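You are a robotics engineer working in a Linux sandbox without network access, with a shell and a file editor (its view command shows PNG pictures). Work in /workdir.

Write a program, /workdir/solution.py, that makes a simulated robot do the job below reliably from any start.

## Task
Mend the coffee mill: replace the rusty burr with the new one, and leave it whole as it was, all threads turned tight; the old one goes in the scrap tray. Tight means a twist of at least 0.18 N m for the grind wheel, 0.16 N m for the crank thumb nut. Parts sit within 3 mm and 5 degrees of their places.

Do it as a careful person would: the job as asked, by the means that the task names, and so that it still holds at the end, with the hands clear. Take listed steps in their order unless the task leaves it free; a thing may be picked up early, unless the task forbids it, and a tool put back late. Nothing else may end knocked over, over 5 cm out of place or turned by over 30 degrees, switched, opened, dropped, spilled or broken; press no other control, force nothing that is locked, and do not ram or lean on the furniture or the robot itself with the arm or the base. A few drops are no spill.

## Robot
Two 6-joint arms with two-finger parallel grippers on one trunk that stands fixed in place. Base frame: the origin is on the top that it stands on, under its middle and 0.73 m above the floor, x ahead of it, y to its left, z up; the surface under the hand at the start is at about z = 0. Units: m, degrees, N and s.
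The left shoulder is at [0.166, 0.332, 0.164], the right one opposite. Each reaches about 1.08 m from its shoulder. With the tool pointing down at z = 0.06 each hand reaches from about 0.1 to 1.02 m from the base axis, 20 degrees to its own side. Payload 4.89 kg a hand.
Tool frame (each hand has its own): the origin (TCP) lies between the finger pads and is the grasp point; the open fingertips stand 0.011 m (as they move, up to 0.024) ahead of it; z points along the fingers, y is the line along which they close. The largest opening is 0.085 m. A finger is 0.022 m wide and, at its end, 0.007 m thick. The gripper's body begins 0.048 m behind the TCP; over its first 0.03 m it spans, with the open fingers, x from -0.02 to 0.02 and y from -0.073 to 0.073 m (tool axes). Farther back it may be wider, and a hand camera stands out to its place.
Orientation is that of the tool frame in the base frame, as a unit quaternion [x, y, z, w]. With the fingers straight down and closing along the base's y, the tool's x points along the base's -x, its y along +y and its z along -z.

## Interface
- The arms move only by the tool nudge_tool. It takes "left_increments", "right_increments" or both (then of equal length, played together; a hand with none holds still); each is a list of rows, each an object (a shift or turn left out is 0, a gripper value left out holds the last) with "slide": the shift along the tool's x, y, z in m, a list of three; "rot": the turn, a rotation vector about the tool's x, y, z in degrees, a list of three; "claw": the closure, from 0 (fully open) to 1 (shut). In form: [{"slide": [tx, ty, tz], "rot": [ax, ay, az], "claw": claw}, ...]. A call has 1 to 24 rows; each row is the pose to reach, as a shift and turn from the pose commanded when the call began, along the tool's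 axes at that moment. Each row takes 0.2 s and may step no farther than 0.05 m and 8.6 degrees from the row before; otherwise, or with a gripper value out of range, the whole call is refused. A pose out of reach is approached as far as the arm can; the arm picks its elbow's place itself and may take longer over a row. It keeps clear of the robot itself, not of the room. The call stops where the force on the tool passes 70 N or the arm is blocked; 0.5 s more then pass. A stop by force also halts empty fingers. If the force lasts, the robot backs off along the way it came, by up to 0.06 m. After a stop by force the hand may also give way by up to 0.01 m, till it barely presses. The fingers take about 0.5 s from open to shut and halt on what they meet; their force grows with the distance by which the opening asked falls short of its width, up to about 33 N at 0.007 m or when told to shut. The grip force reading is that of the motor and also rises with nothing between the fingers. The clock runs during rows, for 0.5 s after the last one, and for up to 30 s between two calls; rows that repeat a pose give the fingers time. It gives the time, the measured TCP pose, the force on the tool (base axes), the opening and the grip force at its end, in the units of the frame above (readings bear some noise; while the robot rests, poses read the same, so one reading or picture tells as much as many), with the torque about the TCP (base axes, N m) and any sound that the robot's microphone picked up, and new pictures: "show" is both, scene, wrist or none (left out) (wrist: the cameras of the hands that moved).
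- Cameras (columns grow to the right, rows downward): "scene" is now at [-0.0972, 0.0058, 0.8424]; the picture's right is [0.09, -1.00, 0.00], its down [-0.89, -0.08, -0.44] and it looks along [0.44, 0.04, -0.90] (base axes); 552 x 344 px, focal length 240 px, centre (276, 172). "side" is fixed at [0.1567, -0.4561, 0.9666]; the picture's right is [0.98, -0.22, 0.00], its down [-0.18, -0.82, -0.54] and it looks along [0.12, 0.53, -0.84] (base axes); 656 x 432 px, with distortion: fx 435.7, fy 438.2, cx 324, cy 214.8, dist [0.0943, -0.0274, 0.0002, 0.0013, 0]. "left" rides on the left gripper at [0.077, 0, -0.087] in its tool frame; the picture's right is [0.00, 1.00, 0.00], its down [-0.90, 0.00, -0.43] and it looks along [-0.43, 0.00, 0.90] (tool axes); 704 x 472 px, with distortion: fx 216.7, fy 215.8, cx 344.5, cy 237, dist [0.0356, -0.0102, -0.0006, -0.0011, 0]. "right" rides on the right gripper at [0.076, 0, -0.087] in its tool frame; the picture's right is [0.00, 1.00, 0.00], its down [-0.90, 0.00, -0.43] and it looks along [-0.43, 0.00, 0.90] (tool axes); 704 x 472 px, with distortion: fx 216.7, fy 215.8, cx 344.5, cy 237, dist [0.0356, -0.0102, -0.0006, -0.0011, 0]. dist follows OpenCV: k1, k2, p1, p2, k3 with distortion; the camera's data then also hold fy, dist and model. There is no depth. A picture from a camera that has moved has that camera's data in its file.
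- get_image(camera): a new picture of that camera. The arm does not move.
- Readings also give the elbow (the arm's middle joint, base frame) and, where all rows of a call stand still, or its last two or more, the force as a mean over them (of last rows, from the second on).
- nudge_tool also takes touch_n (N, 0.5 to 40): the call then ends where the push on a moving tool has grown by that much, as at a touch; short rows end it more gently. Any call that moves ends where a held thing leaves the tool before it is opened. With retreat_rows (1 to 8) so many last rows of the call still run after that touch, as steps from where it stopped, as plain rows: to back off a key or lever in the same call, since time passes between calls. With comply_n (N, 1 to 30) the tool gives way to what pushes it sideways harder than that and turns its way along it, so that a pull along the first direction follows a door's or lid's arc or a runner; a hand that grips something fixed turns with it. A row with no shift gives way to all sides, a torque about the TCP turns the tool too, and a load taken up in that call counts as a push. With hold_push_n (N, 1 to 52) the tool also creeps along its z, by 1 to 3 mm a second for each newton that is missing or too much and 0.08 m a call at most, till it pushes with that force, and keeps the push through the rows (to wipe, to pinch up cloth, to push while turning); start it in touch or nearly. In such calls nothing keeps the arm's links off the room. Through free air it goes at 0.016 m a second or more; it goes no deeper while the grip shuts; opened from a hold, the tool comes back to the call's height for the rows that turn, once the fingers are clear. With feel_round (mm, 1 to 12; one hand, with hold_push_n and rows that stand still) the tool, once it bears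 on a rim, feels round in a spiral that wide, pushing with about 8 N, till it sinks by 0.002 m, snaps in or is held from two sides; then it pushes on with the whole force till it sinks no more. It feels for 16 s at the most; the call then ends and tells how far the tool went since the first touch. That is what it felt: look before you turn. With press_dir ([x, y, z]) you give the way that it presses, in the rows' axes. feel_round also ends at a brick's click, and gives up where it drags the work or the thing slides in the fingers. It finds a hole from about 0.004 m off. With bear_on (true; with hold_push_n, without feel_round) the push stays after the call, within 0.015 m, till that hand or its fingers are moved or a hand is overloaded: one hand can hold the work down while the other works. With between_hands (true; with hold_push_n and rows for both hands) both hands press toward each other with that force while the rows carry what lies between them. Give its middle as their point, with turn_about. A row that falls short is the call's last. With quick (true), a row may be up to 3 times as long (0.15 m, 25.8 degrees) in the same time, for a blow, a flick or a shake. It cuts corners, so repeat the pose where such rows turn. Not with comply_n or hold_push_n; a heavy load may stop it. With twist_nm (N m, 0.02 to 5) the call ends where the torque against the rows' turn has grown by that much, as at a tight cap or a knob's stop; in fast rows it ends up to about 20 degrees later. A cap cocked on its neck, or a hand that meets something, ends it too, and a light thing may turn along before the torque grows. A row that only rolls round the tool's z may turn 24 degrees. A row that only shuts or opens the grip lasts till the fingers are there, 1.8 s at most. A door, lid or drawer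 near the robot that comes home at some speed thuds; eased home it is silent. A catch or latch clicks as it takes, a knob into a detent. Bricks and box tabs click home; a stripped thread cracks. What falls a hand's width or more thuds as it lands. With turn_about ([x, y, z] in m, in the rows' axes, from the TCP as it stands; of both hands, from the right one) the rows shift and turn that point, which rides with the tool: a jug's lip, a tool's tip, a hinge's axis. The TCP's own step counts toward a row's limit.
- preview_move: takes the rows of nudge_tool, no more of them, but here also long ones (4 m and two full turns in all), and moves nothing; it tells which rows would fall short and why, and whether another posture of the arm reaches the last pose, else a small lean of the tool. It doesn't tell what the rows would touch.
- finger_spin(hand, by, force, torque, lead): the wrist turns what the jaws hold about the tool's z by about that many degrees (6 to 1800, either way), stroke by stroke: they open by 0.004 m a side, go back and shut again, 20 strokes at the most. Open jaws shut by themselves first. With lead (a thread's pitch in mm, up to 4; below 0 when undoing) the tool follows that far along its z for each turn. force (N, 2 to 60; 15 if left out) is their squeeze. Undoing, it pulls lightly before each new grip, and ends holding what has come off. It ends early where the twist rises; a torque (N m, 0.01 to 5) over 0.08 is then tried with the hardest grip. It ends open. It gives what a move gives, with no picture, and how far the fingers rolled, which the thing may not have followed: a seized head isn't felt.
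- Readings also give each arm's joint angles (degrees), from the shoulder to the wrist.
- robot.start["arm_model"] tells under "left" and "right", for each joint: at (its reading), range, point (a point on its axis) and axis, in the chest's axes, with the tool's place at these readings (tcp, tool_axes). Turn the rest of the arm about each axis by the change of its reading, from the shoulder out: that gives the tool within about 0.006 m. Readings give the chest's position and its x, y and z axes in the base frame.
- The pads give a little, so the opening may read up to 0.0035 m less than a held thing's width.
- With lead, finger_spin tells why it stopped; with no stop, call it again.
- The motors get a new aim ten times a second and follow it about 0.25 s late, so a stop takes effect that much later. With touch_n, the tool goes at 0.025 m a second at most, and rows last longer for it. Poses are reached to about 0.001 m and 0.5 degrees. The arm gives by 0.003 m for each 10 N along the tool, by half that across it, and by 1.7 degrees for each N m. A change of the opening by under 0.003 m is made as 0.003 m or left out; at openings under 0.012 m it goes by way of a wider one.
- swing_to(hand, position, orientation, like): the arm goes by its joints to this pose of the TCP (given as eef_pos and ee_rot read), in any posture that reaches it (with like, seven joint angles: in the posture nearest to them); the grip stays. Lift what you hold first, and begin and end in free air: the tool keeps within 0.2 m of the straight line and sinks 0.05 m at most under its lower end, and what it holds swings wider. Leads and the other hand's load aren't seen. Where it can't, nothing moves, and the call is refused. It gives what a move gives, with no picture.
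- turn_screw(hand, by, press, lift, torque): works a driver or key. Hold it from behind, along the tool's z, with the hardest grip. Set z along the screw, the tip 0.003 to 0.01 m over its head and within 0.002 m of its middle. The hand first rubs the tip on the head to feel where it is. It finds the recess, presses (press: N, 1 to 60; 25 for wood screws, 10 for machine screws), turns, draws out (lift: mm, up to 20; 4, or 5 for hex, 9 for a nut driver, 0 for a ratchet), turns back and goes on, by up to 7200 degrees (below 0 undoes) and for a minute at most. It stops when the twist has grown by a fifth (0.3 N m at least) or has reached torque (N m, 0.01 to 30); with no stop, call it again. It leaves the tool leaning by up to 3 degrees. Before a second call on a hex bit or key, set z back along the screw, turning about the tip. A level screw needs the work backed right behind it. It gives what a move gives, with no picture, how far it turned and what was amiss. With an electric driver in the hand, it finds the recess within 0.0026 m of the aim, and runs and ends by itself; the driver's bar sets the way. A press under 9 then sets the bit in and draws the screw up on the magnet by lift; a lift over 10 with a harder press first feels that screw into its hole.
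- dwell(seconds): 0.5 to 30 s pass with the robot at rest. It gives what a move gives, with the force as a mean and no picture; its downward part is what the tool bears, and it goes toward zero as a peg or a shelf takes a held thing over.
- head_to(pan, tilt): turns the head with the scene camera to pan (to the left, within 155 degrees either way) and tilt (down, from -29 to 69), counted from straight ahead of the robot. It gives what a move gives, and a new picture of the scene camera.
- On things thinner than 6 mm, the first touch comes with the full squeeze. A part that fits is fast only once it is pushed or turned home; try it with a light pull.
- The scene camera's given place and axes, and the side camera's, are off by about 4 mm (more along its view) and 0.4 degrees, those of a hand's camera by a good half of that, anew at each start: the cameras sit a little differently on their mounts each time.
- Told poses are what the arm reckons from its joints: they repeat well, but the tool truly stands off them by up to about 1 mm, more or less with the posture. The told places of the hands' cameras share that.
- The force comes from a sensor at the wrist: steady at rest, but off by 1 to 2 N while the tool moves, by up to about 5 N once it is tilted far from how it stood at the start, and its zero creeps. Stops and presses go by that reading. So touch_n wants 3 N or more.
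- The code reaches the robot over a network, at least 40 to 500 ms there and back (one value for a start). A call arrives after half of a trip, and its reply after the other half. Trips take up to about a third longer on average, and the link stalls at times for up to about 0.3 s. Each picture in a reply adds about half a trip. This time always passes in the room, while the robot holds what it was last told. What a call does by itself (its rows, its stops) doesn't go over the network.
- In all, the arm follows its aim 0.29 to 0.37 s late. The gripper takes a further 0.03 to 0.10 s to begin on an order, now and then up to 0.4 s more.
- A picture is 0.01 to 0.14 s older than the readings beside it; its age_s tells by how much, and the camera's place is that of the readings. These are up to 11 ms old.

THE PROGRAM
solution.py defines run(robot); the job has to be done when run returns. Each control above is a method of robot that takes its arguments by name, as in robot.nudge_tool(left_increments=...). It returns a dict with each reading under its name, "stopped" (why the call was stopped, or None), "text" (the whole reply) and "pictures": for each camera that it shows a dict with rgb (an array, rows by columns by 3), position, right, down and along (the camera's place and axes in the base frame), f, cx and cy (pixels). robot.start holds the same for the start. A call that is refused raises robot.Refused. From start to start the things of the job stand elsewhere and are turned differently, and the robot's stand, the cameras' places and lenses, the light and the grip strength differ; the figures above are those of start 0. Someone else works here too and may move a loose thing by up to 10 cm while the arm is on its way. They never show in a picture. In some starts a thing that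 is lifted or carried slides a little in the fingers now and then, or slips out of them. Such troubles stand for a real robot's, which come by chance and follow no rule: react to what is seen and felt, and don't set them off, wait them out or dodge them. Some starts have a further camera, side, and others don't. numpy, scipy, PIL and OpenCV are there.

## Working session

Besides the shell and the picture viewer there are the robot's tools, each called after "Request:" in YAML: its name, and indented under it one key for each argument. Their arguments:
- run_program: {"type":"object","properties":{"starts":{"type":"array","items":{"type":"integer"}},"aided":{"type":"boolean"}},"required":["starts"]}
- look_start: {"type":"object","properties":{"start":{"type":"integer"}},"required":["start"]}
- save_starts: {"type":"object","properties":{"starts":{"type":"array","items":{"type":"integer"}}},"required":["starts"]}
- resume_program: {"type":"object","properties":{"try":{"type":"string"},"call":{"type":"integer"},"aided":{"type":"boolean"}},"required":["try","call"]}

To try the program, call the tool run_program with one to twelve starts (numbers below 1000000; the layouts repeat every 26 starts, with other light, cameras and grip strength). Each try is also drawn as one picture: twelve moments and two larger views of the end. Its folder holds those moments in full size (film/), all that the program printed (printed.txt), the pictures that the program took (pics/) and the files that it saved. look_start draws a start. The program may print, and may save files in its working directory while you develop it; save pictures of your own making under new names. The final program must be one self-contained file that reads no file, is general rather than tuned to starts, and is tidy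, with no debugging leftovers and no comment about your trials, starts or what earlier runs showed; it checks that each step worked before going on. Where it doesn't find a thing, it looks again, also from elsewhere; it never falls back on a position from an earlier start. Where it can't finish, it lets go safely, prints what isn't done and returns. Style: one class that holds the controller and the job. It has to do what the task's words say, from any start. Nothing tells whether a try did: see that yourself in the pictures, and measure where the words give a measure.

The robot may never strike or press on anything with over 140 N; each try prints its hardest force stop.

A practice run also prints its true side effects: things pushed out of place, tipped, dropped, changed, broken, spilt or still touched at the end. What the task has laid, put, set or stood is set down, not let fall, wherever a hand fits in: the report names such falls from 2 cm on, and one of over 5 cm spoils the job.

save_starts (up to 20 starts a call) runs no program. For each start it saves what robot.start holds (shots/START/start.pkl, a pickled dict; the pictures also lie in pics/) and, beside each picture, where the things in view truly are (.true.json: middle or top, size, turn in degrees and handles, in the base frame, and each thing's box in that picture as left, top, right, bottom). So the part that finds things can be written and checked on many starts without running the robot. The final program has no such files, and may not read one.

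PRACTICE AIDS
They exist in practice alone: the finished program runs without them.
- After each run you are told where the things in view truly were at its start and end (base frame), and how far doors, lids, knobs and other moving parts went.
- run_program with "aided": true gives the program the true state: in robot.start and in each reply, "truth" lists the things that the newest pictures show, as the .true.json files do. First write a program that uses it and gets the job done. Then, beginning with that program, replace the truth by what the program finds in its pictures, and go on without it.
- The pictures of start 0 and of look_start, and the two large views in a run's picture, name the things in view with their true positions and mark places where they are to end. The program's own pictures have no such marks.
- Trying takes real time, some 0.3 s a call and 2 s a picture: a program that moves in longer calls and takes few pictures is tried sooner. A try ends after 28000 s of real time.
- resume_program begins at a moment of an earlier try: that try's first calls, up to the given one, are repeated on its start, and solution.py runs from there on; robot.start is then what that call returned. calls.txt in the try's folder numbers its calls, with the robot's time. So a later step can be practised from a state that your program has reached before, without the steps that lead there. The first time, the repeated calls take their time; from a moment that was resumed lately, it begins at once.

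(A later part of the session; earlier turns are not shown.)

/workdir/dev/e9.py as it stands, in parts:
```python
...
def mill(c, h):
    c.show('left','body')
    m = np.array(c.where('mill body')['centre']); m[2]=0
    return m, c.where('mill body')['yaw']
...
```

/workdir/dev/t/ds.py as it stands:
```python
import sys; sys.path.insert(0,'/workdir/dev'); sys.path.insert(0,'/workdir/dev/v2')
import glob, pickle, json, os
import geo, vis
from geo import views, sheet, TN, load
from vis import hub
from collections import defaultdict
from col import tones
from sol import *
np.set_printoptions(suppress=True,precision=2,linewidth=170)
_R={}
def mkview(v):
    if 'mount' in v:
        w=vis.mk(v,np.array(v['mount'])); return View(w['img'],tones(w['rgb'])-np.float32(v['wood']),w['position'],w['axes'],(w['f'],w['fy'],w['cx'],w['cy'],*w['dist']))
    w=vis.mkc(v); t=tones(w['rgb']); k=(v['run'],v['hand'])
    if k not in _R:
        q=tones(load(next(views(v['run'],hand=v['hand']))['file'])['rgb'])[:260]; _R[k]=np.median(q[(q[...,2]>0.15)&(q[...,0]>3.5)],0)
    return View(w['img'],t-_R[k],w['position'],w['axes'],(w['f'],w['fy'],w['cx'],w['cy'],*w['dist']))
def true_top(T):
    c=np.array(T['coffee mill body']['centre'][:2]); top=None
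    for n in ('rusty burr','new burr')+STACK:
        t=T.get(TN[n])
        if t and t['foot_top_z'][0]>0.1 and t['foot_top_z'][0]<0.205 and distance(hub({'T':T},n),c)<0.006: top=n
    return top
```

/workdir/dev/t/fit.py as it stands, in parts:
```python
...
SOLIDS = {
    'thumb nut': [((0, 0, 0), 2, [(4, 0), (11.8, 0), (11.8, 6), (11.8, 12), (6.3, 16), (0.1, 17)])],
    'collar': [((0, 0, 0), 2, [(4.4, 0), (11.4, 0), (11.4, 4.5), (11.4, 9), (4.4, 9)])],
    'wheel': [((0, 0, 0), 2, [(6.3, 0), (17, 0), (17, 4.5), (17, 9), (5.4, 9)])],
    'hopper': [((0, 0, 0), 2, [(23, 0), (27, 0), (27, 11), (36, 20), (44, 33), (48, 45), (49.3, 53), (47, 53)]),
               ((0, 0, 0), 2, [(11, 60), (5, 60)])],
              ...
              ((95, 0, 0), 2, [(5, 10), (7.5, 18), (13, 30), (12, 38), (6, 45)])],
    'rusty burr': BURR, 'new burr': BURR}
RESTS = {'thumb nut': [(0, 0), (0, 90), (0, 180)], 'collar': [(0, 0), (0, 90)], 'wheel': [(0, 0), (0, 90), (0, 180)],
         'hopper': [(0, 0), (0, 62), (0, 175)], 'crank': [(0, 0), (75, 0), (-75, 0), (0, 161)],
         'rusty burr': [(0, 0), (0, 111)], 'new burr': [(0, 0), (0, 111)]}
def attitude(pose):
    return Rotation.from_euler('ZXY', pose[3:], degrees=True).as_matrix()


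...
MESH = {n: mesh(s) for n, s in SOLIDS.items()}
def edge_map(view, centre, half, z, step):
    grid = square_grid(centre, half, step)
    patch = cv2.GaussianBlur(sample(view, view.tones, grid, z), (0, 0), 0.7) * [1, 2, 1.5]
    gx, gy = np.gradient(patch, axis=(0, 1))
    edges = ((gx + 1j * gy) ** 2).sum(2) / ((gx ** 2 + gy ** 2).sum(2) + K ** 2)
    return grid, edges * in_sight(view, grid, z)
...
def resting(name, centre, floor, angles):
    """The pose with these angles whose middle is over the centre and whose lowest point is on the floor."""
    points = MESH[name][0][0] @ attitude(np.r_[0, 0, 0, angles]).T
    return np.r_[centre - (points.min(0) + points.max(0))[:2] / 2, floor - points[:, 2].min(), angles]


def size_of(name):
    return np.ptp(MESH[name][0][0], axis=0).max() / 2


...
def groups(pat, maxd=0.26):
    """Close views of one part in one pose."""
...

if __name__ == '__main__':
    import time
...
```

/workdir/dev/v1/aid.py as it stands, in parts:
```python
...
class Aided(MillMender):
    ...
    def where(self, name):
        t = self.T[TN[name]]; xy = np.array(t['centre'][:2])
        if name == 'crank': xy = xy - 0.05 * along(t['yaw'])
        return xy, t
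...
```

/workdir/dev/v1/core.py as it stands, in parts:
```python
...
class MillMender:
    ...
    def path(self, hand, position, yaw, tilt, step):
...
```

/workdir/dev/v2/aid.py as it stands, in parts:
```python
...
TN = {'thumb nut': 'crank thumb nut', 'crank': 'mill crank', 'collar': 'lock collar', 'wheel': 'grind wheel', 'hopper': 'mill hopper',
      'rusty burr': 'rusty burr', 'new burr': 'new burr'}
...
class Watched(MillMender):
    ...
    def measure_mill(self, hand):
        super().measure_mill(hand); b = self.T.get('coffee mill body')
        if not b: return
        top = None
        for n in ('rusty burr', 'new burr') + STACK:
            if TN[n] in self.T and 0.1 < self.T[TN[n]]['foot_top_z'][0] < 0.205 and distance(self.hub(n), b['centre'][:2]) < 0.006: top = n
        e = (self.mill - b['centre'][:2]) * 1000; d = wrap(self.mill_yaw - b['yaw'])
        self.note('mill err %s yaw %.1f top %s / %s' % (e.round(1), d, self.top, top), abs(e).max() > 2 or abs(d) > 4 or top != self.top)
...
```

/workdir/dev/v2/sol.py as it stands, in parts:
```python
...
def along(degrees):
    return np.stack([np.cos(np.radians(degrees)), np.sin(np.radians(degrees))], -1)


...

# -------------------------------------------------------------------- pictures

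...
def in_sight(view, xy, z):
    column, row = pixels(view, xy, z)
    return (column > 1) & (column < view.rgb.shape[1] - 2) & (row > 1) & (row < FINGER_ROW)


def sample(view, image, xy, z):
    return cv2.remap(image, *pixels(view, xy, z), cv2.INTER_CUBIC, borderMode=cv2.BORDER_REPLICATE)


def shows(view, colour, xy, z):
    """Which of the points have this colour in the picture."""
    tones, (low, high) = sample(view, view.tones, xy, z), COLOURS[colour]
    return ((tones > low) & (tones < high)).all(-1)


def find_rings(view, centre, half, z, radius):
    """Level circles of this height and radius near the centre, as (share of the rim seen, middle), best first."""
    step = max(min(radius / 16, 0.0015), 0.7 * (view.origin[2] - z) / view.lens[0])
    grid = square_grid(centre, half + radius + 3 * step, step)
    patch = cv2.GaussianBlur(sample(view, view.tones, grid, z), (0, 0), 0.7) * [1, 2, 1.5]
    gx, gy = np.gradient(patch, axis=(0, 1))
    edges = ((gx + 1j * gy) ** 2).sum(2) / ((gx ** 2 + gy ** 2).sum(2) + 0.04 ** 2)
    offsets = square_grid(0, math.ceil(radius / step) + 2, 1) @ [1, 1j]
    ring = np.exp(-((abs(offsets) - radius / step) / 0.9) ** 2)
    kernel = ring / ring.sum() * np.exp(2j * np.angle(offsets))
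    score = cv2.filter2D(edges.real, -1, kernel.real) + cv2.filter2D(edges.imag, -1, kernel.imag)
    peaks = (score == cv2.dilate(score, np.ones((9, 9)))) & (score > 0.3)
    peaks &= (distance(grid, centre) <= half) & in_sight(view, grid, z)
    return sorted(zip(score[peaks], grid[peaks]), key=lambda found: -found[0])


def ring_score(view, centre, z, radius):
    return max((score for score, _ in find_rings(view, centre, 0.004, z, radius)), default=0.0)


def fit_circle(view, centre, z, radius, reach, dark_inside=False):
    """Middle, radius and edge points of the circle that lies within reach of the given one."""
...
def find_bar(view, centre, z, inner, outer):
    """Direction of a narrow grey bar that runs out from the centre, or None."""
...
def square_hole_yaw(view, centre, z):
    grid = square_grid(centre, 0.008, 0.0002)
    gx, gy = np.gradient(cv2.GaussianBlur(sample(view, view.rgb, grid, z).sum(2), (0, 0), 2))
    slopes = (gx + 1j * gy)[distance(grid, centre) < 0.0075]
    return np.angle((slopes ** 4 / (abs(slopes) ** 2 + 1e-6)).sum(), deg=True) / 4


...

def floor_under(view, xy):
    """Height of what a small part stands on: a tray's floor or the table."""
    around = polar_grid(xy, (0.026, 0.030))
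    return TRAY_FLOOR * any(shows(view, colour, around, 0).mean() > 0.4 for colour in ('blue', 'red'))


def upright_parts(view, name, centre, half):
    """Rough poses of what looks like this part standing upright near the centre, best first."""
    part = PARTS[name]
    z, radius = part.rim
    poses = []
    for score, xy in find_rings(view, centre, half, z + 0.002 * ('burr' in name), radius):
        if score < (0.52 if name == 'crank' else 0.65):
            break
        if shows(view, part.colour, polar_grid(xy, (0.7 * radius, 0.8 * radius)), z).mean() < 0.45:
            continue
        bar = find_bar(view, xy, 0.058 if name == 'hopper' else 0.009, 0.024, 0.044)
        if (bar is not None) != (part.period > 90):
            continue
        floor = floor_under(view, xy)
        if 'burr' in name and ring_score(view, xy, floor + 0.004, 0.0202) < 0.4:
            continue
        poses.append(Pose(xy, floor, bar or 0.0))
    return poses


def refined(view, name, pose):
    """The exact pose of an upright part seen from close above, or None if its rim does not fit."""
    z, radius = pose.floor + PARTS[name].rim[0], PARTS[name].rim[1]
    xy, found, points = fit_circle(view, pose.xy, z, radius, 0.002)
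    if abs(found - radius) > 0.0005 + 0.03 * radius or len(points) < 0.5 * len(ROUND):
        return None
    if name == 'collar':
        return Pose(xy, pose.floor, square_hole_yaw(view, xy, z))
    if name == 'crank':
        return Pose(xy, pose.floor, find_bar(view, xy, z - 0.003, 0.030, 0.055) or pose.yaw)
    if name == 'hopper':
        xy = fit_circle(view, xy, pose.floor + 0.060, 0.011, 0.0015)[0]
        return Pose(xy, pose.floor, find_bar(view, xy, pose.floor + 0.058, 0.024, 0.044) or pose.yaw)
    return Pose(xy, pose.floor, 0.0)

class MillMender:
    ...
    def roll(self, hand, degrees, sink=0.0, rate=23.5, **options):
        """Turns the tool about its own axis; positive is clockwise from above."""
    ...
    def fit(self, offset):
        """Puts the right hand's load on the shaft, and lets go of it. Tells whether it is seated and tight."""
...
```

```bash
cd /workdir/dev/t && cat > fit2.py <<'EOF'
import fit
from fit import *
BURR=[((0,0,0),2,[(5.5,0),(21,0),(21,2),(17,11),(10.4,22),(10.4,31),(5.5,31)])]
SOLIDS.update({'thumb nut':[((0,0,0),2,[(4,0),(11.7,0),(11.7,6),(11.7,12.5),(6.3,16.3),(0.1,17)])],
'rusty burr':BURR,'new burr':BURR,
'hopper':[((0,0,0),2,[(24,0),(28.5,0),(29.5,12),(38,23),(45,36),(48,47),(49.3,53),(47,53)]),((0,0,0),2,[(11,60),(4.5,60)])],
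'crank':[((0,0,0),2,[(4.4,0),(10.3,0),(10.3,12),(4.4,12)]),((0,0,6.5),0,[(3.8,x) for x in range(12,101,11)]),((95,0,0),2,[(6,10),(9,20),(13,30),(12.7,35),(11,40),(7.5,44),(3,45.5)])]})
RESTS['hopper'].append((0,130))
def mesh(solids):
    edges = []
    for origin, axis, profile in solids:
        profile = np.array(profile, float)
        slope = np.diff(profile, axis=0) @ [-1j, 1]
        slope = np.c_[slope.real, slope.imag] / abs(slope)[:, None]
        def ring(radius, height, shift):
            return np.roll(np.c_[radius * along(np.arange(shift, shift + 360, 10.0)), np.full(36, height)], axis + 1, 1)
        for i, vertex in enumerate(profile):
            below, above = slope[max(i - 1, 0)], slope[min(i, len(slope) - 1)]
            start = origin + ring(*vertex, 0)
            sharp = below @ above < 0.88 or (abs(below[1]) > 0.999 and i in (0, len(slope)))
            edges.append([start, origin + ring(*vertex, 10), ring(*below, 5), ring(*above, 5), np.full((36, 3), sharp)])
            if i < len(slope):
                edges.append([start, origin + ring(*profile[i + 1], 0), ring(*above, -5), ring(*above, 5), np.zeros((36, 3))])
    edges = np.concatenate(edges, 1)
    return edges[:2] / 1000, edges[2:4], edges[4, :, 0] > 0
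MESH.update({n:mesh(s) for n,s in SOLIDS.items()})
def contour2(eye, name, pose, z):
    ends, normals, sharp = MESH[name]
    axes = attitude(pose)
    facing = (normals * ((eye - pose[:3]) @ axes - ends.mean(0))).sum(-1) > 0
    rays = pose[:3] + ends[:, np.where(sharp, facing.any(0), facing[0] != facing[1])] @ axes.T - eye
    cast = eye[:2] + rays[..., :2] * (z - eye[2]) / rays[..., 2:]
    way = (cast[1] - cast[0]) @ [1, 1j] + 1e-9
    return cast.mean(0), -way ** 2 / abs(way)
def search2(views, name, centre, half, floor, div=20):
    size = size_of(name); step = min(size / div, 0.0015); z = floor + min(size, 0.012 if name == 'crank' else 1) * 0.7
    reach = math.ceil(1.6 * size / step)
    maps = [edge_map(view, centre, half + reach * step, z, step) for view in views]
    grid = maps[0][0][reach:-reach, reach:-reach]
    found = []
    for rest in RESTS[name]:
        L=[]
        for yaw in np.arange(0, 360, 130 * step / size) if name == 'crank' or rest[1] % 180 else [0]:
            pose = resting(name, centre, floor, (yaw, *rest))
            score = 0; length=0
            for view, (_, edges) in zip(views, maps):
                places, weights = contour2(view.origin, name, pose, z)
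                cells = np.clip(np.rint((places - centre) / step).astype(int) + reach, 0, 2 * reach)
                kernel = np.zeros((2 * reach + 1,) * 2, complex)
                np.add.at(kernel, tuple(cells.T), weights); length+=abs(weights).sum()
                score = score + cv2.matchTemplate(*(np.dstack([a.real, a.imag]).astype(np.float32) for a in (edges, kernel)), cv2.TM_CCORR)
            u=len(views)*2*np.pi*size
            L.append((score.max()/u,length/u,*(pose + np.r_[grid.reshape(-1, 2)[score.argmax()] - centre, 0, 0, 0, 0])))
        found.append(np.array(L))
    return found
if __name__=='__main__':
    import time
    GG=list(groups('022_*'))+list(groups('021_*'))
    for K_,div in ((0.05,20),(0.03,20),(0.08,20),(0.05,14)):
        fit.K=K_; R=[]; t0=time.time()
        for k,Vs,t in GG:
            n=k[1]
            if n=='crank' and (K_,div)!=(0.05,20): continue
            fl=0.004 if 0.003<t['foot_top_z'][0]<0.005 else 0
            R.append((k,len(Vs),search2(Vs[:3],n,np.array(k[2][:2])+0.002,0.012,fl,div)))
        print('K',K_,'div',div,'%.0fs'%(time.time()-t0))
        for b in (0.15,0.3,0.45):
            out=[]; M=defaultdict(list)
            for k,nv,f in R:
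                n=k[1]; s=np.array([(L[:,0]-b*L[:,1]).max() for L in f])
                tl=np.array([max(abs(r[0]),r[1]) for r in RESTS[n]]); T=0 if n=='collar' and k[3]==180 else k[3]
                good=abs(tl-T)==abs(tl-T).min()
                m=s[good].max()-s[~good].max(); M[(n,int(tl[good][0]))].append(m)
            print(' b',b,' '.join('%s%d:%.2f/%.2f'%(n[:2],t,min(m),np.median(m)) for (n,t),m in sorted(M.items())))
EOF
python fit2.py
```

```text
K 0.05 div 20 34s
 b 0.15 co0:0.56/0.87 co90:0.43/0.48 cr0:0.01/0.13 cr75:0.25/0.34 cr161:-0.06/-0.06 ho0:0.90/1.02 ho62:0.94/1.09 ho130:-0.14/-0.14 ne0:1.25/1.34 ne111:0.12/0.35 ru0:1.11/1.17 ru111:0.28/0.62 th0:0.45/0.56 th90:0.15/0.24 th180:0.23/0.35 wh0:-0.02/-0.00 wh90:0.38/0.38 wh180:0.05/0.06
 b 0.3 co0:0.58/0.80 co90:0.48/0.53 cr0:0.06/0.17 cr75:0.28/0.36 cr161:-0.05/-0.05 ho0:0.94/1.01 ho62:0.95/1.08 ho130:-0.10/-0.10 ne0:1.18/1.25 ne111:0.20/0.42 ru0:1.03/1.09 ru111:0.35/0.70 th0:0.50/0.55 th90:0.18/0.29 th180:0.25/0.37 wh0:-0.02/0.01 wh90:0.44/0.44 wh180:0.04/0.06
 b 0.45 co0:0.59/0.73 co90:0.54/0.59 cr0:0.11/0.19 cr75:0.30/0.38 cr161:-0.05/-0.05 ho0:0.91/0.99 ho62:0.96/1.05 ho130:-0.06/-0.06 ne0:1.10/1.17 ne111:0.27/0.49 ru0:0.95/1.01 ru111:0.43/0.77 th0:0.47/0.54 th90:0.22/0.35 th180:0.28/0.40 wh0:-0.01/0.01 wh90:0.48/0.48 wh180:0.03/0.05
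K 0.03 div 20 19s
 b 0.15 co0:0.58/0.89 co90:0.38/0.44 ho0:0.79/0.95 ho62:0.86/1.04 ho130:-0.17/-0.17 ne0:1.27/1.33 ne111:0.12/0.43 ru0:1.14/1.20 ru111:0.28/0.60 th0:0.43/0.55 th90:0.13/0.20 th180:0.24/0.34 wh0:-0.03/-0.01 wh90:0.37/0.37 wh180:0.05/0.06
 b 0.3 co0:0.59/0.82 co90:0.43/0.49 ho0:0.83/0.96 ho62:0.87/1.02 ho130:-0.13/-0.13 ne0:1.19/1.25 ne111:0.20/0.51 ru0:1.06/1.12 ru111:0.36/0.68 th0:0.47/0.54 th90:0.16/0.23 th180:0.27/0.36 wh0:-0.02/-0.00 wh90:0.43/0.43 wh180:0.04/0.06
 b 0.45 co0:0.60/0.74 co90:0.49/0.55 ho0:0.86/0.94 ho62:0.88/1.00 ho130:-0.10/-0.10 ne0:1.12/1.17 ne111:0.27/0.58 ru0:0.98/1.03 ru111:0.43/0.75 th0:0.44/0.52 th90:0.20/0.28 th180:0.29/0.39 wh0:-0.02/0.00 wh90:0.48/0.48 wh180:0.03/0.05
K 0.08 div 20 19s
 b 0.15 co0:0.50/0.78 co90:0.42/0.45 ho0:0.94/1.07 ho62:0.98/1.09 ho130:-0.08/-0.08 ne0:1.21/1.29 ne111:0.11/0.29 ru0:1.05/1.10 ru111:0.26/0.63 th0:0.44/0.55 th90:0.16/0.27 th180:0.20/0.35 wh0:-0.01/0.02 wh90:0.38/0.38 wh180:0.04/0.06
 b 0.3 co0:0.51/0.71 co90:0.47/0.51 ho0:0.90/1.05 ho62:0.99/1.07 ho130:-0.04/-0.04 ne0:1.12/1.21 ne111:0.18/0.37 ru0:0.97/1.02 ru111:0.34/0.71 th0:0.50/0.54 th90:0.19/0.32 th180:0.23/0.37 wh0:-0.00/0.03 wh90:0.44/0.44 wh180:0.03/0.06
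 b 0.45 co0:0.53/0.64 co90:0.53/0.56 ho0:0.86/1.00 ho62:0.94/1.02 ho130:-0.00/-0.00 ne0:1.04/1.12 ne111:0.26/0.45 ru0:0.89/0.95 ru111:0.42/0.79 th0:0.49/0.54 th90:0.23/0.37 th180:0.25/0.40 wh0:0.01/0.04 wh90:0.48/0.48 wh180:0.02/0.05
K 0.05 div 14 12s
 b 0.15 co0:0.60/0.89 co90:0.32/0.38 ho0:0.90/1.02 ho62:0.94/1.09 ho130:-0.14/-0.14 ne0:1.23/1.36 ne111:-0.04/0.35 ru0:1.05/1.16 ru111:0.18/0.60 th0:0.41/0.51 th90:0.10/0.19 th180:0.19/0.28 wh0:-0.04/0.00 wh90:0.32/0.32 wh180:0.04/0.05
 b 0.3 co0:0.62/0.81 co90:0.38/0.44 ho0:0.94/1.01 ho62:0.95/1.08 ho130:-0.10/-0.10 ne0:1.15/1.27 ne111:0.04/0.43 ru0:0.97/1.08 ru111:0.26/0.67 th0:0.45/0.50 th90:0.13/0.22 th180:0.21/0.31 wh0:-0.03/0.01 wh90:0.36/0.36 wh180:0.03/0.04
 b 0.45 co0:0.63/0.75 co90:0.43/0.49 ho0:0.91/0.99 ho62:0.96/1.05 ho130:-0.06/-0.06 ne0:1.07/1.18 ne111:0.11/0.51 ru0:0.90/1.00 ru111:0.33/0.74 th0:0.42/0.47 th90:0.16/0.25 th180:0.24/0.33 wh0:-0.02/0.02 wh90:0.41/0.41 wh180:0.02/0.04
```

```bash
cd /workdir/dev/v3 && cat > head.py <<'EOF'
"""Replaces the rusty burr of a hand coffee mill with the new one."""
import itertools
import math
from collections import namedtuple

import cv2
import numpy as np
from scipy.optimize import least_squares
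from scipy.spatial.transform import Rotation

# A pose of the tool is an array: x, y, z, yaw, lean (of the closing line), tilt (about the closing line).
# A part's Place has its origin in the middle of its underside, and its z along the hole for the shaft.
Place = namedtuple('Place', 'origin axes')
View = namedtuple('View', 'rgb tones origin axes lens')
Mesh = namedtuple('Mesh', 'ends normals sharp points middle size')
# The grip for work on the shaft. level: of the fingertips above the underside, ahead: of the TCP.
Grip = namedtuple('Grip', 'width level ahead tilt')
# A way to take a part: the tool's pose, the width, and whether it is the grip for work on the shaft.
Grasp = namedtuple('Grasp', 'pose width proper')
# A part in the hand, with its place in the tool's axes.
Load = namedtuple('Load', 'name width proper place')
# seat: height of the underside in the mill. period: turn that leaves it alike. pitch: of its thread.
# rim: height and radius of a circle that shows from above. rests: lean and tilt at which it can lie.
# pinches: point, closing lines and width for taking it as it lies.
# solids: origin, axis and profile (radius, height; in mm) of the round bodies that make it up.
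Part = namedtuple('Part', 'seat period pitch colour rim grip rests pinches solids')

UP = np.array([0.0, 0.0, 1.0])
DOWN = np.diag([-1.0, 1.0, -1.0])
ENDS = np.array([UP, -UP])
ACROSS = np.array([[math.cos(turn), math.sin(turn), 0] for turn in np.radians(np.arange(0, 360, 15))])
BURR = Part(0.103, 0, 0, 'steel', (0.031, 0.0104), Grip(0.0208, 0.0270, 0.0180, 30), [(0, 0), (0, 111)],
            [((0, 0, 0.027), ACROSS, 0.0208), ((0, 0, 0.015), ENDS, 0.031)],
            [((0, 0, 0), 2, [(5.5, 0), (21, 0), (21, 2), (17, 11), (10.4, 22), (10.4, 31), (5.5, 31)])])
PARTS = {
    'thumb nut': Part(
        0.193, 0, 0.001, 'brass', (0.009, 0.0120), Grip(0.0235, 0.0020, 0.0243, 0), [(0, 0), (0, 90), (0, 180)],
        [((0, 0, 0.006), ACROSS, 0.0235), ((0, 0, 0.0085), ENDS, 0.017)],
        [((0, 0, 0), 2, [(4, 0), (11.7, 0), (11.7, 6), (11.7, 12.5), (6.3, 16.3), (0.1, 17)])]),
    'crank': Part(
        0.181, 360, 0, 'grey', (0.012, 0.0105), Grip(0.0204, 0.0022, 0.0243, 0), [(0, 0), (75, 0), (-75, 0), (0, 161)],
        [((0.095, 0, 0.032), ACROSS, 0.026), ((0.055, 0, 0.0065), np.roll(ACROSS, 1, 1), 0.0076)],
        [((0, 0, 0), 2, [(4.4, 0), (10.3, 0), (10.3, 12), (4.4, 12)]),
         ((0, 0, 6.5), 0, [(3.8, x) for x in range(12, 101, 11)]),
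         ((95, 0, 0), 2, [(6, 10), (9, 20), (13, 30), (12.7, 35), (11, 40), (7.5, 44), (3, 45.5)])]),
    'collar': Part(
        0.172, 90, 0, 'grey', (0.009, 0.0114), Grip(0.0232, 0.0018, 0.0243, 0), [(0, 0), (0, 90)],
        [((0, 0, 0.0045), ACROSS, 0.0232), ((0, 0, 0.0045), ENDS, 0.009)],
        [((0, 0, 0), 2, [(4.4, 0), (11.4, 0), (11.4, 4.5), (11.4, 9), (4.4, 9)])]),
    'wheel': Part(
        0.163, 0, 0.0015, 'brass', (0.009, 0.0171), Grip(0.0332, 0.0020, 0.0234, 0), [(0, 0), (0, 90), (0, 180)],
        [((0, 0, 0.0045), ACROSS, 0.0332), ((0, 0, 0.0045), ENDS, 0.009)],
        [((0, 0, 0), 2, [(6.3, 0), (17, 0), (17, 4.5), (17, 9), (5.4, 9)])]),
    'hopper': Part(
        0.103, 180, 0, 'copper', (0.053, 0.0493), Grip(0.0220, 0.0470, 0.0243, 0), [(0, 0), (0, 62), (0, 130), (0, 177)],
        [((0, 0, 0.006), ACROSS, 0.058)],
        [((0, 0, 0), 2, [(24, 0), (28.5, 0), (29.5, 12), (38, 23), (45, 36), (48, 47), (49.3, 53), (47, 53)]),
         ((0, 0, 0), 2, [(11, 60), (4.5, 60)])]),
    'new burr': BURR,
    'rusty burr': BURR._replace(colour='copper'),
}
STACK = ('hopper', 'wheel', 'collar', 'crank', 'thumb nut')
THREAD_TURNS = 6
TIGHT = 0.3
BODY_TOP, BODY_HALF, SHOULDER, SHAFT_TOP, MILL_TOP = 0.100, 0.065, 0.191, 0.204, 0.226
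HOPPER_RIM, PLATE_RIM = (0.156, 0.0470), (0.105, 0.0376)
TRAY_FLOOR, TRAY_TOP = 0.004, 0.030

# The room: beyond NEAR, whatever is not table counts as TALL. The hands stay short of FAR,
# and the elbow out of a zone (x, y, radius, top) behind the right shoulder.
NEAR, TALL, FAR = 0.45, 0.27, 0.73
KEEP_OUT = (-0.35, -0.74, 0.28, 0.47)

# Limits of the logarithms of green, red over green and green over blue, counted from the table's wood.
COLOURS = {
    'wood': ((-1.2, -0.12, -0.11), (9, 0.12, 0.25)),
    'grey': ((-9, -0.30, -0.48), (9, 0.06, -0.11)),
    'steel': ((-9, -0.60, -0.75), (9, 0.15, 0.15)),
    'brass': ((-9, -0.05, 0.28), (9, 0.33, 9)),
    'copper': ((-9, 0.30, -0.08), (9, 9, 9)),
    'red': ((-1.8, 0.22, -0.6), (9, 9, -0.08)),
    'blue': ((-1.8, -9, -9), (9, -0.27, -0.50)),
}

FULL_OPENING, FINGER_HALF = 0.0853, 0.011
SHOULDER_HEIGHT, UPPER_ARM, FOREARM = 0.164, 0.425, 0.392
WRIST_OFFSET, WRIST_LINK, WRIST_BEHIND, WRIST_LIMIT = 0.133, 0.100, 0.242, 166
TILTS = np.arange(-35, 66, 5)
CAMERA = np.array([0.077, 0.0, -0.087])
FINGER_ROW = 258
SIDE = {'right': 1, 'left': -1}
CELL = 0.005
ROUND = np.arange(0, 360, 4.0)


# -------------------------------------------------------------------- geometry

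def frame(yaw, lean=0.0, tilt=0.0):
    return Rotation.from_euler('ZXY', [yaw, lean, tilt], degrees=True).as_matrix()


def pose_at(xy, z, yaw, tilt=0.0):
    return np.r_[xy, z, yaw, 0.0, tilt]


def tool_axes(pose):
    return frame(*pose[3:]) @ DOWN


def shifted(pose, shift):
    return pose + np.r_[shift, 0, 0, 0]


def standing(xy, z, yaw=0.0):
    return Place(np.r_[xy, z], frame(yaw))


def placed(points, place):
    return place.origin + points @ place.axes.T


def is_upright(place):
    return place.axes[2, 2] > 0.999


def along(degrees):
    return np.stack([np.cos(np.radians(degrees)), np.sin(np.radians(degrees))], -1)


def bearing(vector):
    return math.degrees(math.atan2(vector[1], vector[0]))


def wrap(degrees, period=360):
    return (degrees + period / 2) % period - period / 2


def distance(a, b):
    return np.linalg.norm(np.subtract(a, b), axis=-1)


def square_grid(centre, half, step):
    ticks = np.arange(-half, half + step / 2, step)
    return np.dstack(np.meshgrid(ticks, ticks, indexing='ij')) + centre


def polar_grid(centre, radii, angles=ROUND):
    return centre + np.asarray(radii)[None, :, None] * along(angles)[:, None, :]


def gaps(points, columns):
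    """Distance of each point from the nearest of the upright columns (x, y, radius, top)."""
    beside = distance(points[:, None, :2], columns[:, :2]) - columns[:, 2]
    above = points[:, None, 2] - columns[:, 3]
    return np.where(np.minimum(beside, above) > 0, np.hypot(beside, above), np.maximum(beside, above)).min(1)


def fingertip(opening):
    """How far the fingertips stand ahead of the TCP."""
    return np.interp(opening, (0.022, 0.033, 0.06, FULL_OPENING), (0.0243, 0.0234, 0.0195, 0.011))


def finger_corners(opening):
    return np.array(list(itertools.product(
        (-FINGER_HALF, FINGER_HALF), (-opening / 2 - 0.007, opening / 2 + 0.007), [fingertip(opening)])))


def hand_balls(opening):
    """Balls (x, y, z in the tool's axes, radius) that cover the fingers, knuckles, body and camera."""
    half, tip = opening / 2, fingertip(opening)
    finger = [(x, half + 0.0035, tip - back, 0.0045) for x in (-0.007, 0.007) for back in (0.004, 0.016)]
    finger += [(0, half + 0.008, tip - 0.034, 0.013), (0, 0.7 * half + 0.022, tip - 0.058, 0.019), (0, 0.048, -0.066, 0.022)]
    body = [(0, 0, z, 0.043) for z in (-0.09, -0.13, -0.18)]
    return np.r_[finger, np.multiply(finger, (1, -1, 1, 1)), body, [(*CAMERA, 0.035)]]


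def mesh(solids):
    """The edges of round bodies, each with its two ends, the normals of the faces beside it, and if it is sharp."""
    edges = []
    for origin, axis, profile in solids:
        def ring(radius, height, turn):
            return np.roll(np.c_[radius * along(np.arange(turn, turn + 360, 10)), np.full(36, height)], axis + 1, 1)
        slopes = np.diff(profile, axis=0)[:, ::-1] * (1, -1)
        slopes = slopes / distance(slopes, 0)[:, None]
        for i, corner in enumerate(profile):
            below, above = slopes[max(i - 1, 0)], slopes[min(i, len(slopes) - 1)]
            sharp = below @ above < 0.88 or (abs(below[1]) > 0.999 and i in (0, len(slopes)))
            start = origin + ring(*corner, 0)
            edges.append([start, origin + ring(*corner, 10), ring(*below, 5), ring(*above, 5), np.full((36, 3), sharp)])
            if i < len(slopes):
                edges.append([start, origin + ring(*profile[i + 1], 0), ring(*above, -5), ring(*above, 5), 0 * start])
    edges = np.concatenate(edges, 1)
    ends = edges[:2] / 1000
    low, high = ends[0].min(0), ends[0].max(0)
    return Mesh(ends, edges[2:4], edges[4, :, 0] > 0, ends[0, ::5], (low + high) / 2, (high - low).max() / 2)


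MESHES = {name: mesh(part.solids) for name, part in PARTS.items()}


def centre_of(name, place):
    return placed(MESHES[name].middle, place)[:2]


def floor_of(name, place):
    return placed(MESHES[name].ends[0], place)[:, 2].min()


def resting(name, xy, floor, axes):
    """The place with these axes at which the part's middle is over the point and it touches the floor."""
    turned = Place(np.zeros(3), axes)
    return Place(np.r_[xy - centre_of(name, turned), floor - floor_of(name, turned)], axes)


def upright_grasp(name, place, yaw):
    """The grasp for work on the shaft, of a part that stands at this place."""
    grip = PARTS[name].grip
    tips = pose_at(place.origin[:2], place.origin[2] + grip.level, yaw, grip.tilt)
    return Grasp(shifted(tips, -grip.ahead * tool_axes(tips)[:, 2]), grip.width, True)


def pinch_grasps(name, place):
    """Ways to take a part as it lies, with the fingers clear of the floor and of its wider portions.

    Each comes with a cost, which mostly tells how far from upright the hand could set it down."""
    surface = placed(np.linspace(*MESHES[name].ends, 4, endpoint=False).reshape(-1, 3), place)
    floor = surface[:, 2].min()
    for rank, (point, lines, width) in enumerate(PARTS[name].pinches):
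        point = placed(np.array(point), place)
        for line, tilt in itertools.product(lines @ place.axes.T, TILTS[::2]):
            if abs(line[2]) > 0.72:
                continue
            angles = bearing(line) - 90, math.degrees(math.asin(line[2])), tilt
            axes = frame(*angles) @ DOWN
            local = (surface - point) @ axes
            wide = local[(abs(local[:, 1]) > width / 2 + 0.001) | (local[:, 2] < -0.055)]
            up = DOWN @ axes.T @ place.axes[:, 2]
            left = math.degrees(math.acos(min(1, (along(TILTS) @ (up[2], -up[0])).max())))
            for depth, aside in itertools.product((0.009, 0.005), (0, -0.004, 0.004, -0.008, 0.008)):
                position = point + axes @ (aside, 0, depth - fingertip(width))
                rubs = (abs(wide[:, 0] - aside) < FINGER_HALF + 0.001) & (wide[:, 2] < depth + 0.001)
                lowest = placed(finger_corners(width), Place(position, axes))[:, 2].min()
                if lowest > floor + 0.0008 and not rubs.any():
                    cost = left + 20 * rank + 0.5 * abs(angles[1]) + 0.15 * abs(tilt) + 500 * (abs(aside) - depth)
                    yield cost, Grasp(np.r_[position, angles], width, False)
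                    break


EOF
python - <<'EOF'
s=open('/workdir/dev/v2/sol.py').read()
a=s.index('# -------------------------------------------------------------------- pictures'); b=s.index('def floor_under')
pics=s[a:b]
old=pics[pics.index('def find_rings'):pics.index('def ring_score')]
new='''def edge_map(view, grid, z, faint):
    """The edges on a level grid, as complex numbers with twice their direction and a size that nears 1."""
    patch = cv2.GaussianBlur(sample(view, view.tones, grid, z), (0, 0), 0.7) * [1, 2, 1.5]
    gx, gy = np.gradient(patch, axis=(0, 1))
    return ((gx + 1j * gy) ** 2).sum(2) / ((gx ** 2 + gy ** 2).sum(2) + faint ** 2)


def match(edges, pattern):
    return cv2.filter2D(edges.real, -1, pattern.real) + cv2.filter2D(edges.imag, -1, pattern.imag)


def find_rings(view, centre, half, z, radius):
    """Level circles of this height and radius near the centre, as (share of the rim seen, middle), best first."""
    step = max(min(radius / 16, 0.0015), 0.7 * (view.origin[2] - z) / view.lens[0])
    grid = square_grid(centre, half + radius + 3 * step, step)
    offsets = square_grid(0, math.ceil(radius / step) + 2, 1) @ [1, 1j]
    ring = np.exp(-((abs(offsets) - radius / step) / 0.9) ** 2)
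    score = match(edge_map(view, grid, z, 0.04), ring / ring.sum() * np.exp(2j * np.angle(offsets)))
    peaks = (score == cv2.dilate(score, np.ones((9, 9)))) & (score > 0.3)
    peaks &= (distance(grid, centre) <= half) & in_sight(view, grid, z)
    return sorted(zip(score[peaks], grid[peaks]), key=lambda found: -found[0])


'''
pics=pics.replace(old,new)
pics+='''def floor_under(view, xy):
    """Height of what a small part lies on: a tray's floor or the table."""
    around = polar_grid(xy, (0.026, 0.030))
    return TRAY_FLOOR * any(shows(view, colour, around, 0).mean() > 0.4 for colour in ('blue', 'red'))


def contour(eye, name, place, z):
    """Both ends of the part's edges that show from the eye, cast on the level plane at z."""
    shape = MESHES[name]
    facing = (shape.normals * ((eye - place.origin) @ place.axes - shape.ends.mean(0))).sum(-1) > 0
    rays = placed(shape.ends[:, np.where(shape.sharp, facing.any(0), facing[0] != facing[1])], place) - eye
    return eye[:2] + rays[..., :2] * (z - eye[2]) / rays[..., 2:]


def best_place(views, name, centre, half, floor, others, expected):
    """The resting place near the centre whose contours fit the views best, with a score.

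    The middle keeps out of the other things; an attitude like the expected axis wins a tie."""
    size = MESHES[name].size
    step, z = min(size / 20, 0.0015), floor + 0.7 * min(size, 0.03)
    reach = math.ceil(1.7 * size / step)
    grid = square_grid(centre, half + reach * step, step)
    maps = [(edge_map(view, grid, z, 0.07) * in_sight(view, grid, z)).astype(np.complex64) for view in views]
    allowed = distance(grid, centre) <= half
    for x, y, radius, _ in others[distance(others[:, :2], centre) < half + others[:, 2]]:
        allowed &= distance(grid, (x, y)) > radius
    best = -np.inf, None
    for lean, tilt in PARTS[name].rests:
        for yaw in np.arange(0, 360, 130 * step / size) if name == 'crank' or tilt % 177 > 3 else [0]:
            place = resting(name, centre, floor, frame(yaw, lean, tilt))
            score = 0.01 * place.axes[:, 2] @ expected
            for view, edges in zip(views, maps):
                ends = contour(view.origin, name, place, z)
                ways = (ends[1] - ends[0]) @ [1, 1j] / (2 * math.pi * size * len(views)) + 1e-9
                cells = np.clip(np.rint((ends.mean(0) - centre) / step).astype(int), -reach, reach) + reach
                pattern = np.zeros((2 * reach + 1,) * 2, np.complex64)
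                np.add.at(pattern, tuple(cells.T), -ways ** 2 / abs(ways))
                score = score + match(edges, pattern) - 0.45 * abs(ways).sum()
            score = np.where(allowed, score, -9)
            if score.max() > best[0]:
                best = score.max(), resting(name, grid.reshape(-1, 2)[score.argmax()], floor, place.axes)
    return best


def colour_share(view, name, place):
    """How much of the part's inner area shows its colour."""
    shape = MESHES[name]
    points = placed(shape.points if name == 'crank' else (0.8 * shape.points + 0.2 * shape.middle), place)
    return shows(view, PARTS[name].colour, points[None, :, :2], points[None, :, 2]).mean()


def refined(view, name, place):
    """The exact place of an upright part seen from close above."""
    (height, radius), xy, floor = PARTS[name].rim, place.origin[:2], place.origin[2]
    middle, found, points = fit_circle(view, xy, floor + height, radius, 0.002)
    if abs(found - radius) < 0.0005 + 0.03 * radius and len(points) > 0.5 * len(ROUND):
        xy = middle
    yaw = bearing(place.axes[:, 0])
    if name == 'collar':
        yaw = square_hole_yaw(view, xy, floor + height)
    if name == 'crank':
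        yaw = find_bar(view, xy, floor + 0.009, 0.030, 0.055) or yaw
    if name == 'hopper':
        xy = fit_circle(view, xy, floor + 0.060, 0.011, 0.0015)[0]
        yaw = find_bar(view, xy, floor + 0.058, 0.024, 0.044) or yaw
    return standing(xy, floor, yaw)


'''
open('/workdir/dev/v3/pics.py','w').write(pics)
EOF
cat head.py pics.py > lib3.py && cd ../t && cat > ev3.py <<'EOF'
import sys; sys.path.insert(0,'/workdir/dev/v3')
from fit import groups, defaultdict, TN, hub, sheet
import lib3
from lib3 import *
import time
np.set_printoptions(suppress=True,precision=2,linewidth=170)
NO=np.zeros((0,4))
R=defaultdict(list); t0=time.time()
for k,Vs,t in list(groups('022_*'))+list(groups('021_*')):
    n=k[1]; c=np.array(k[2]); fl=0.004 if 0.003<t['foot_top_z'][0]<0.005 else 0
    s1,p1=best_place(Vs[:1],n,c[:2]+0.004,0.07,fl,NO,np.zeros(3))
    s,p=best_place(Vs[:3],n,c[:2]+0.002,0.012,fl,NO,np.zeros(3))
    tilt=round(math.degrees(math.acos(min(1,p.axes[2,2]))))
    cs=max(colour_share(V,n,p) for V in Vs[:3])
    ng=len(list(pinch_grasps(n,p))) if not R[(n,k[3])] else -1
    R[(n,k[3])].append((s1,distance(centre_of(n,p1),c[:2])*1000,s,distance(centre_of(n,p),c[:2])*1000,cs,tilt,ng))
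for k,r in sorted(R.items()):
    r=np.array(r); print(k,len(r),'s1 %.2f/%.2f e1 %.0f s %.2f/%.2f e %.1f col %.2f/%.2f'%(r[:,0].min(),np.median(r[:,0]),r[:,1].max(),r[:,2].min(),np.median(r[:,2]),r[:,3].max(),r[:,4].min(),np.median(r[:,4])),np.unique(r[:,5],return_counts=True),r[0,6])
print(time.time()-t0)
EOF
python ev3.py
```

```text
('collar', 0) 15 s1 0.40/0.50 e1 2 s 0.42/0.50 e 2.0 col 0.97/1.00 (array([0.]), array([15])) 0.0
('collar', 90) 2 s1 0.22/0.23 e1 2 s 0.19/0.20 e 0.9 col 0.71/0.74 (array([90.]), array([2])) 88.0
('collar', 180) 5 s1 0.48/0.50 e1 2 s 0.39/0.48 e 1.4 col 1.00/1.00 (array([0.]), array([5])) 0.0
('crank', 0) 4 s1 0.10/0.18 e1 3 s 0.12/0.14 e 2.7 col 0.53/0.55 (array([0.]), array([4])) 275.0
('crank', 75) 9 s1 0.25/0.31 e1 2 s 0.24/0.30 e 2.2 col 0.31/0.37 (array([75.]), array([9])) 208.0
('crank', 161) 1 s1 0.17/0.17 e1 9 s 0.17/0.17 e 8.9 col 0.65/0.65 (array([161.]), array([1])) 242.0
('hopper', 0) 14 s1 0.95/1.16 e1 3 s 1.00/1.17 e 3.6 col 0.50/0.53 (array([0.]), array([14])) 0.0
('hopper', 62) 1 s1 0.82/0.82 e1 2 s 0.85/0.85 e 2.1 col 0.69/0.69 (array([62.]), array([1])) 45.0
('hopper', 63) 1 s1 0.47/0.47 e1 1 s 0.52/0.52 e 2.2 col 0.69/0.69 (array([62.]), array([1])) 45.0
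('hopper', 136) 1 s1 0.04/0.04 e1 2 s 0.05/0.05 e 8.0 col 0.85/0.85 (array([0.]), array([1])) 0.0
('new burr', 0) 13 s1 0.77/0.98 e1 2 s 0.78/1.00 e 1.7 col 0.66/0.99 (array([0.]), array([13])) 264.0
('new burr', 111) 5 s1 -0.08/-0.02 e1 64 s -0.07/-0.03 e 2.2 col 1.00/1.00 (array([111.]), array([5])) 38.0
('rusty burr', 0) 9 s1 0.71/0.75 e1 1 s 0.72/0.77 e 1.7 col 0.80/0.86 (array([0.]), array([9])) 264.0
('rusty burr', 111) 4 s1 0.29/0.35 e1 1 s 0.28/0.33 e 0.7 col 1.00/1.00 (array([111.]), array([4])) 38.0
('rusty burr', 130) 1 s1 0.08/0.08 e1 1 s 0.09/0.09 e 1.6 col 1.00/1.00 (array([111.]), array([1])) 38.0
('thumb nut', 0) 13 s1 0.71/0.75 e1 2 s 0.70/0.76 e 2.2 col 0.64/0.71 (array([0.]), array([13])) 24.0
('thumb nut', 90) 5 s1 0.37/0.41 e1 2 s 0.20/0.30 e 1.3 col 0.84/0.89 (array([90.]), array([5])) 88.0
('thumb nut', 180) 2 s1 0.50/0.51 e1 1 s 0.42/0.53 e 0.8 col 0.94/0.94 (array([180.]), array([2])) 264.0
('wheel', 0) 15 s1 0.49/0.55 e1 2 s 0.47/0.56 e 2.0 col 0.00/0.37 (array([0.]), array([15])) 0.0
('wheel', 16) 1 s1 0.56/0.56 e1 1 s 0.50/0.50 e 1.2 col 0.94/0.94 (array([0.]), array([1])) 0.0
('wheel', 23) 1 s1 0.45/0.45 e1 2 s 0.34/0.34 e 0.3 col 0.95/0.95 (array([0.]), array([1])) 0.0
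('wheel', 90) 1 s1 0.18/0.18 e1 32 s 0.12/0.12 e 0.9 col 0.82/0.82 (array([90.]), array([1])) 92.0
('wheel', 180) 3 s1 0.54/0.57 e1 2 s 0.52/0.61 e 1.2 col 0.42/0.77 (array([180.]), array([3])) 0.0
152.29163908958435
```

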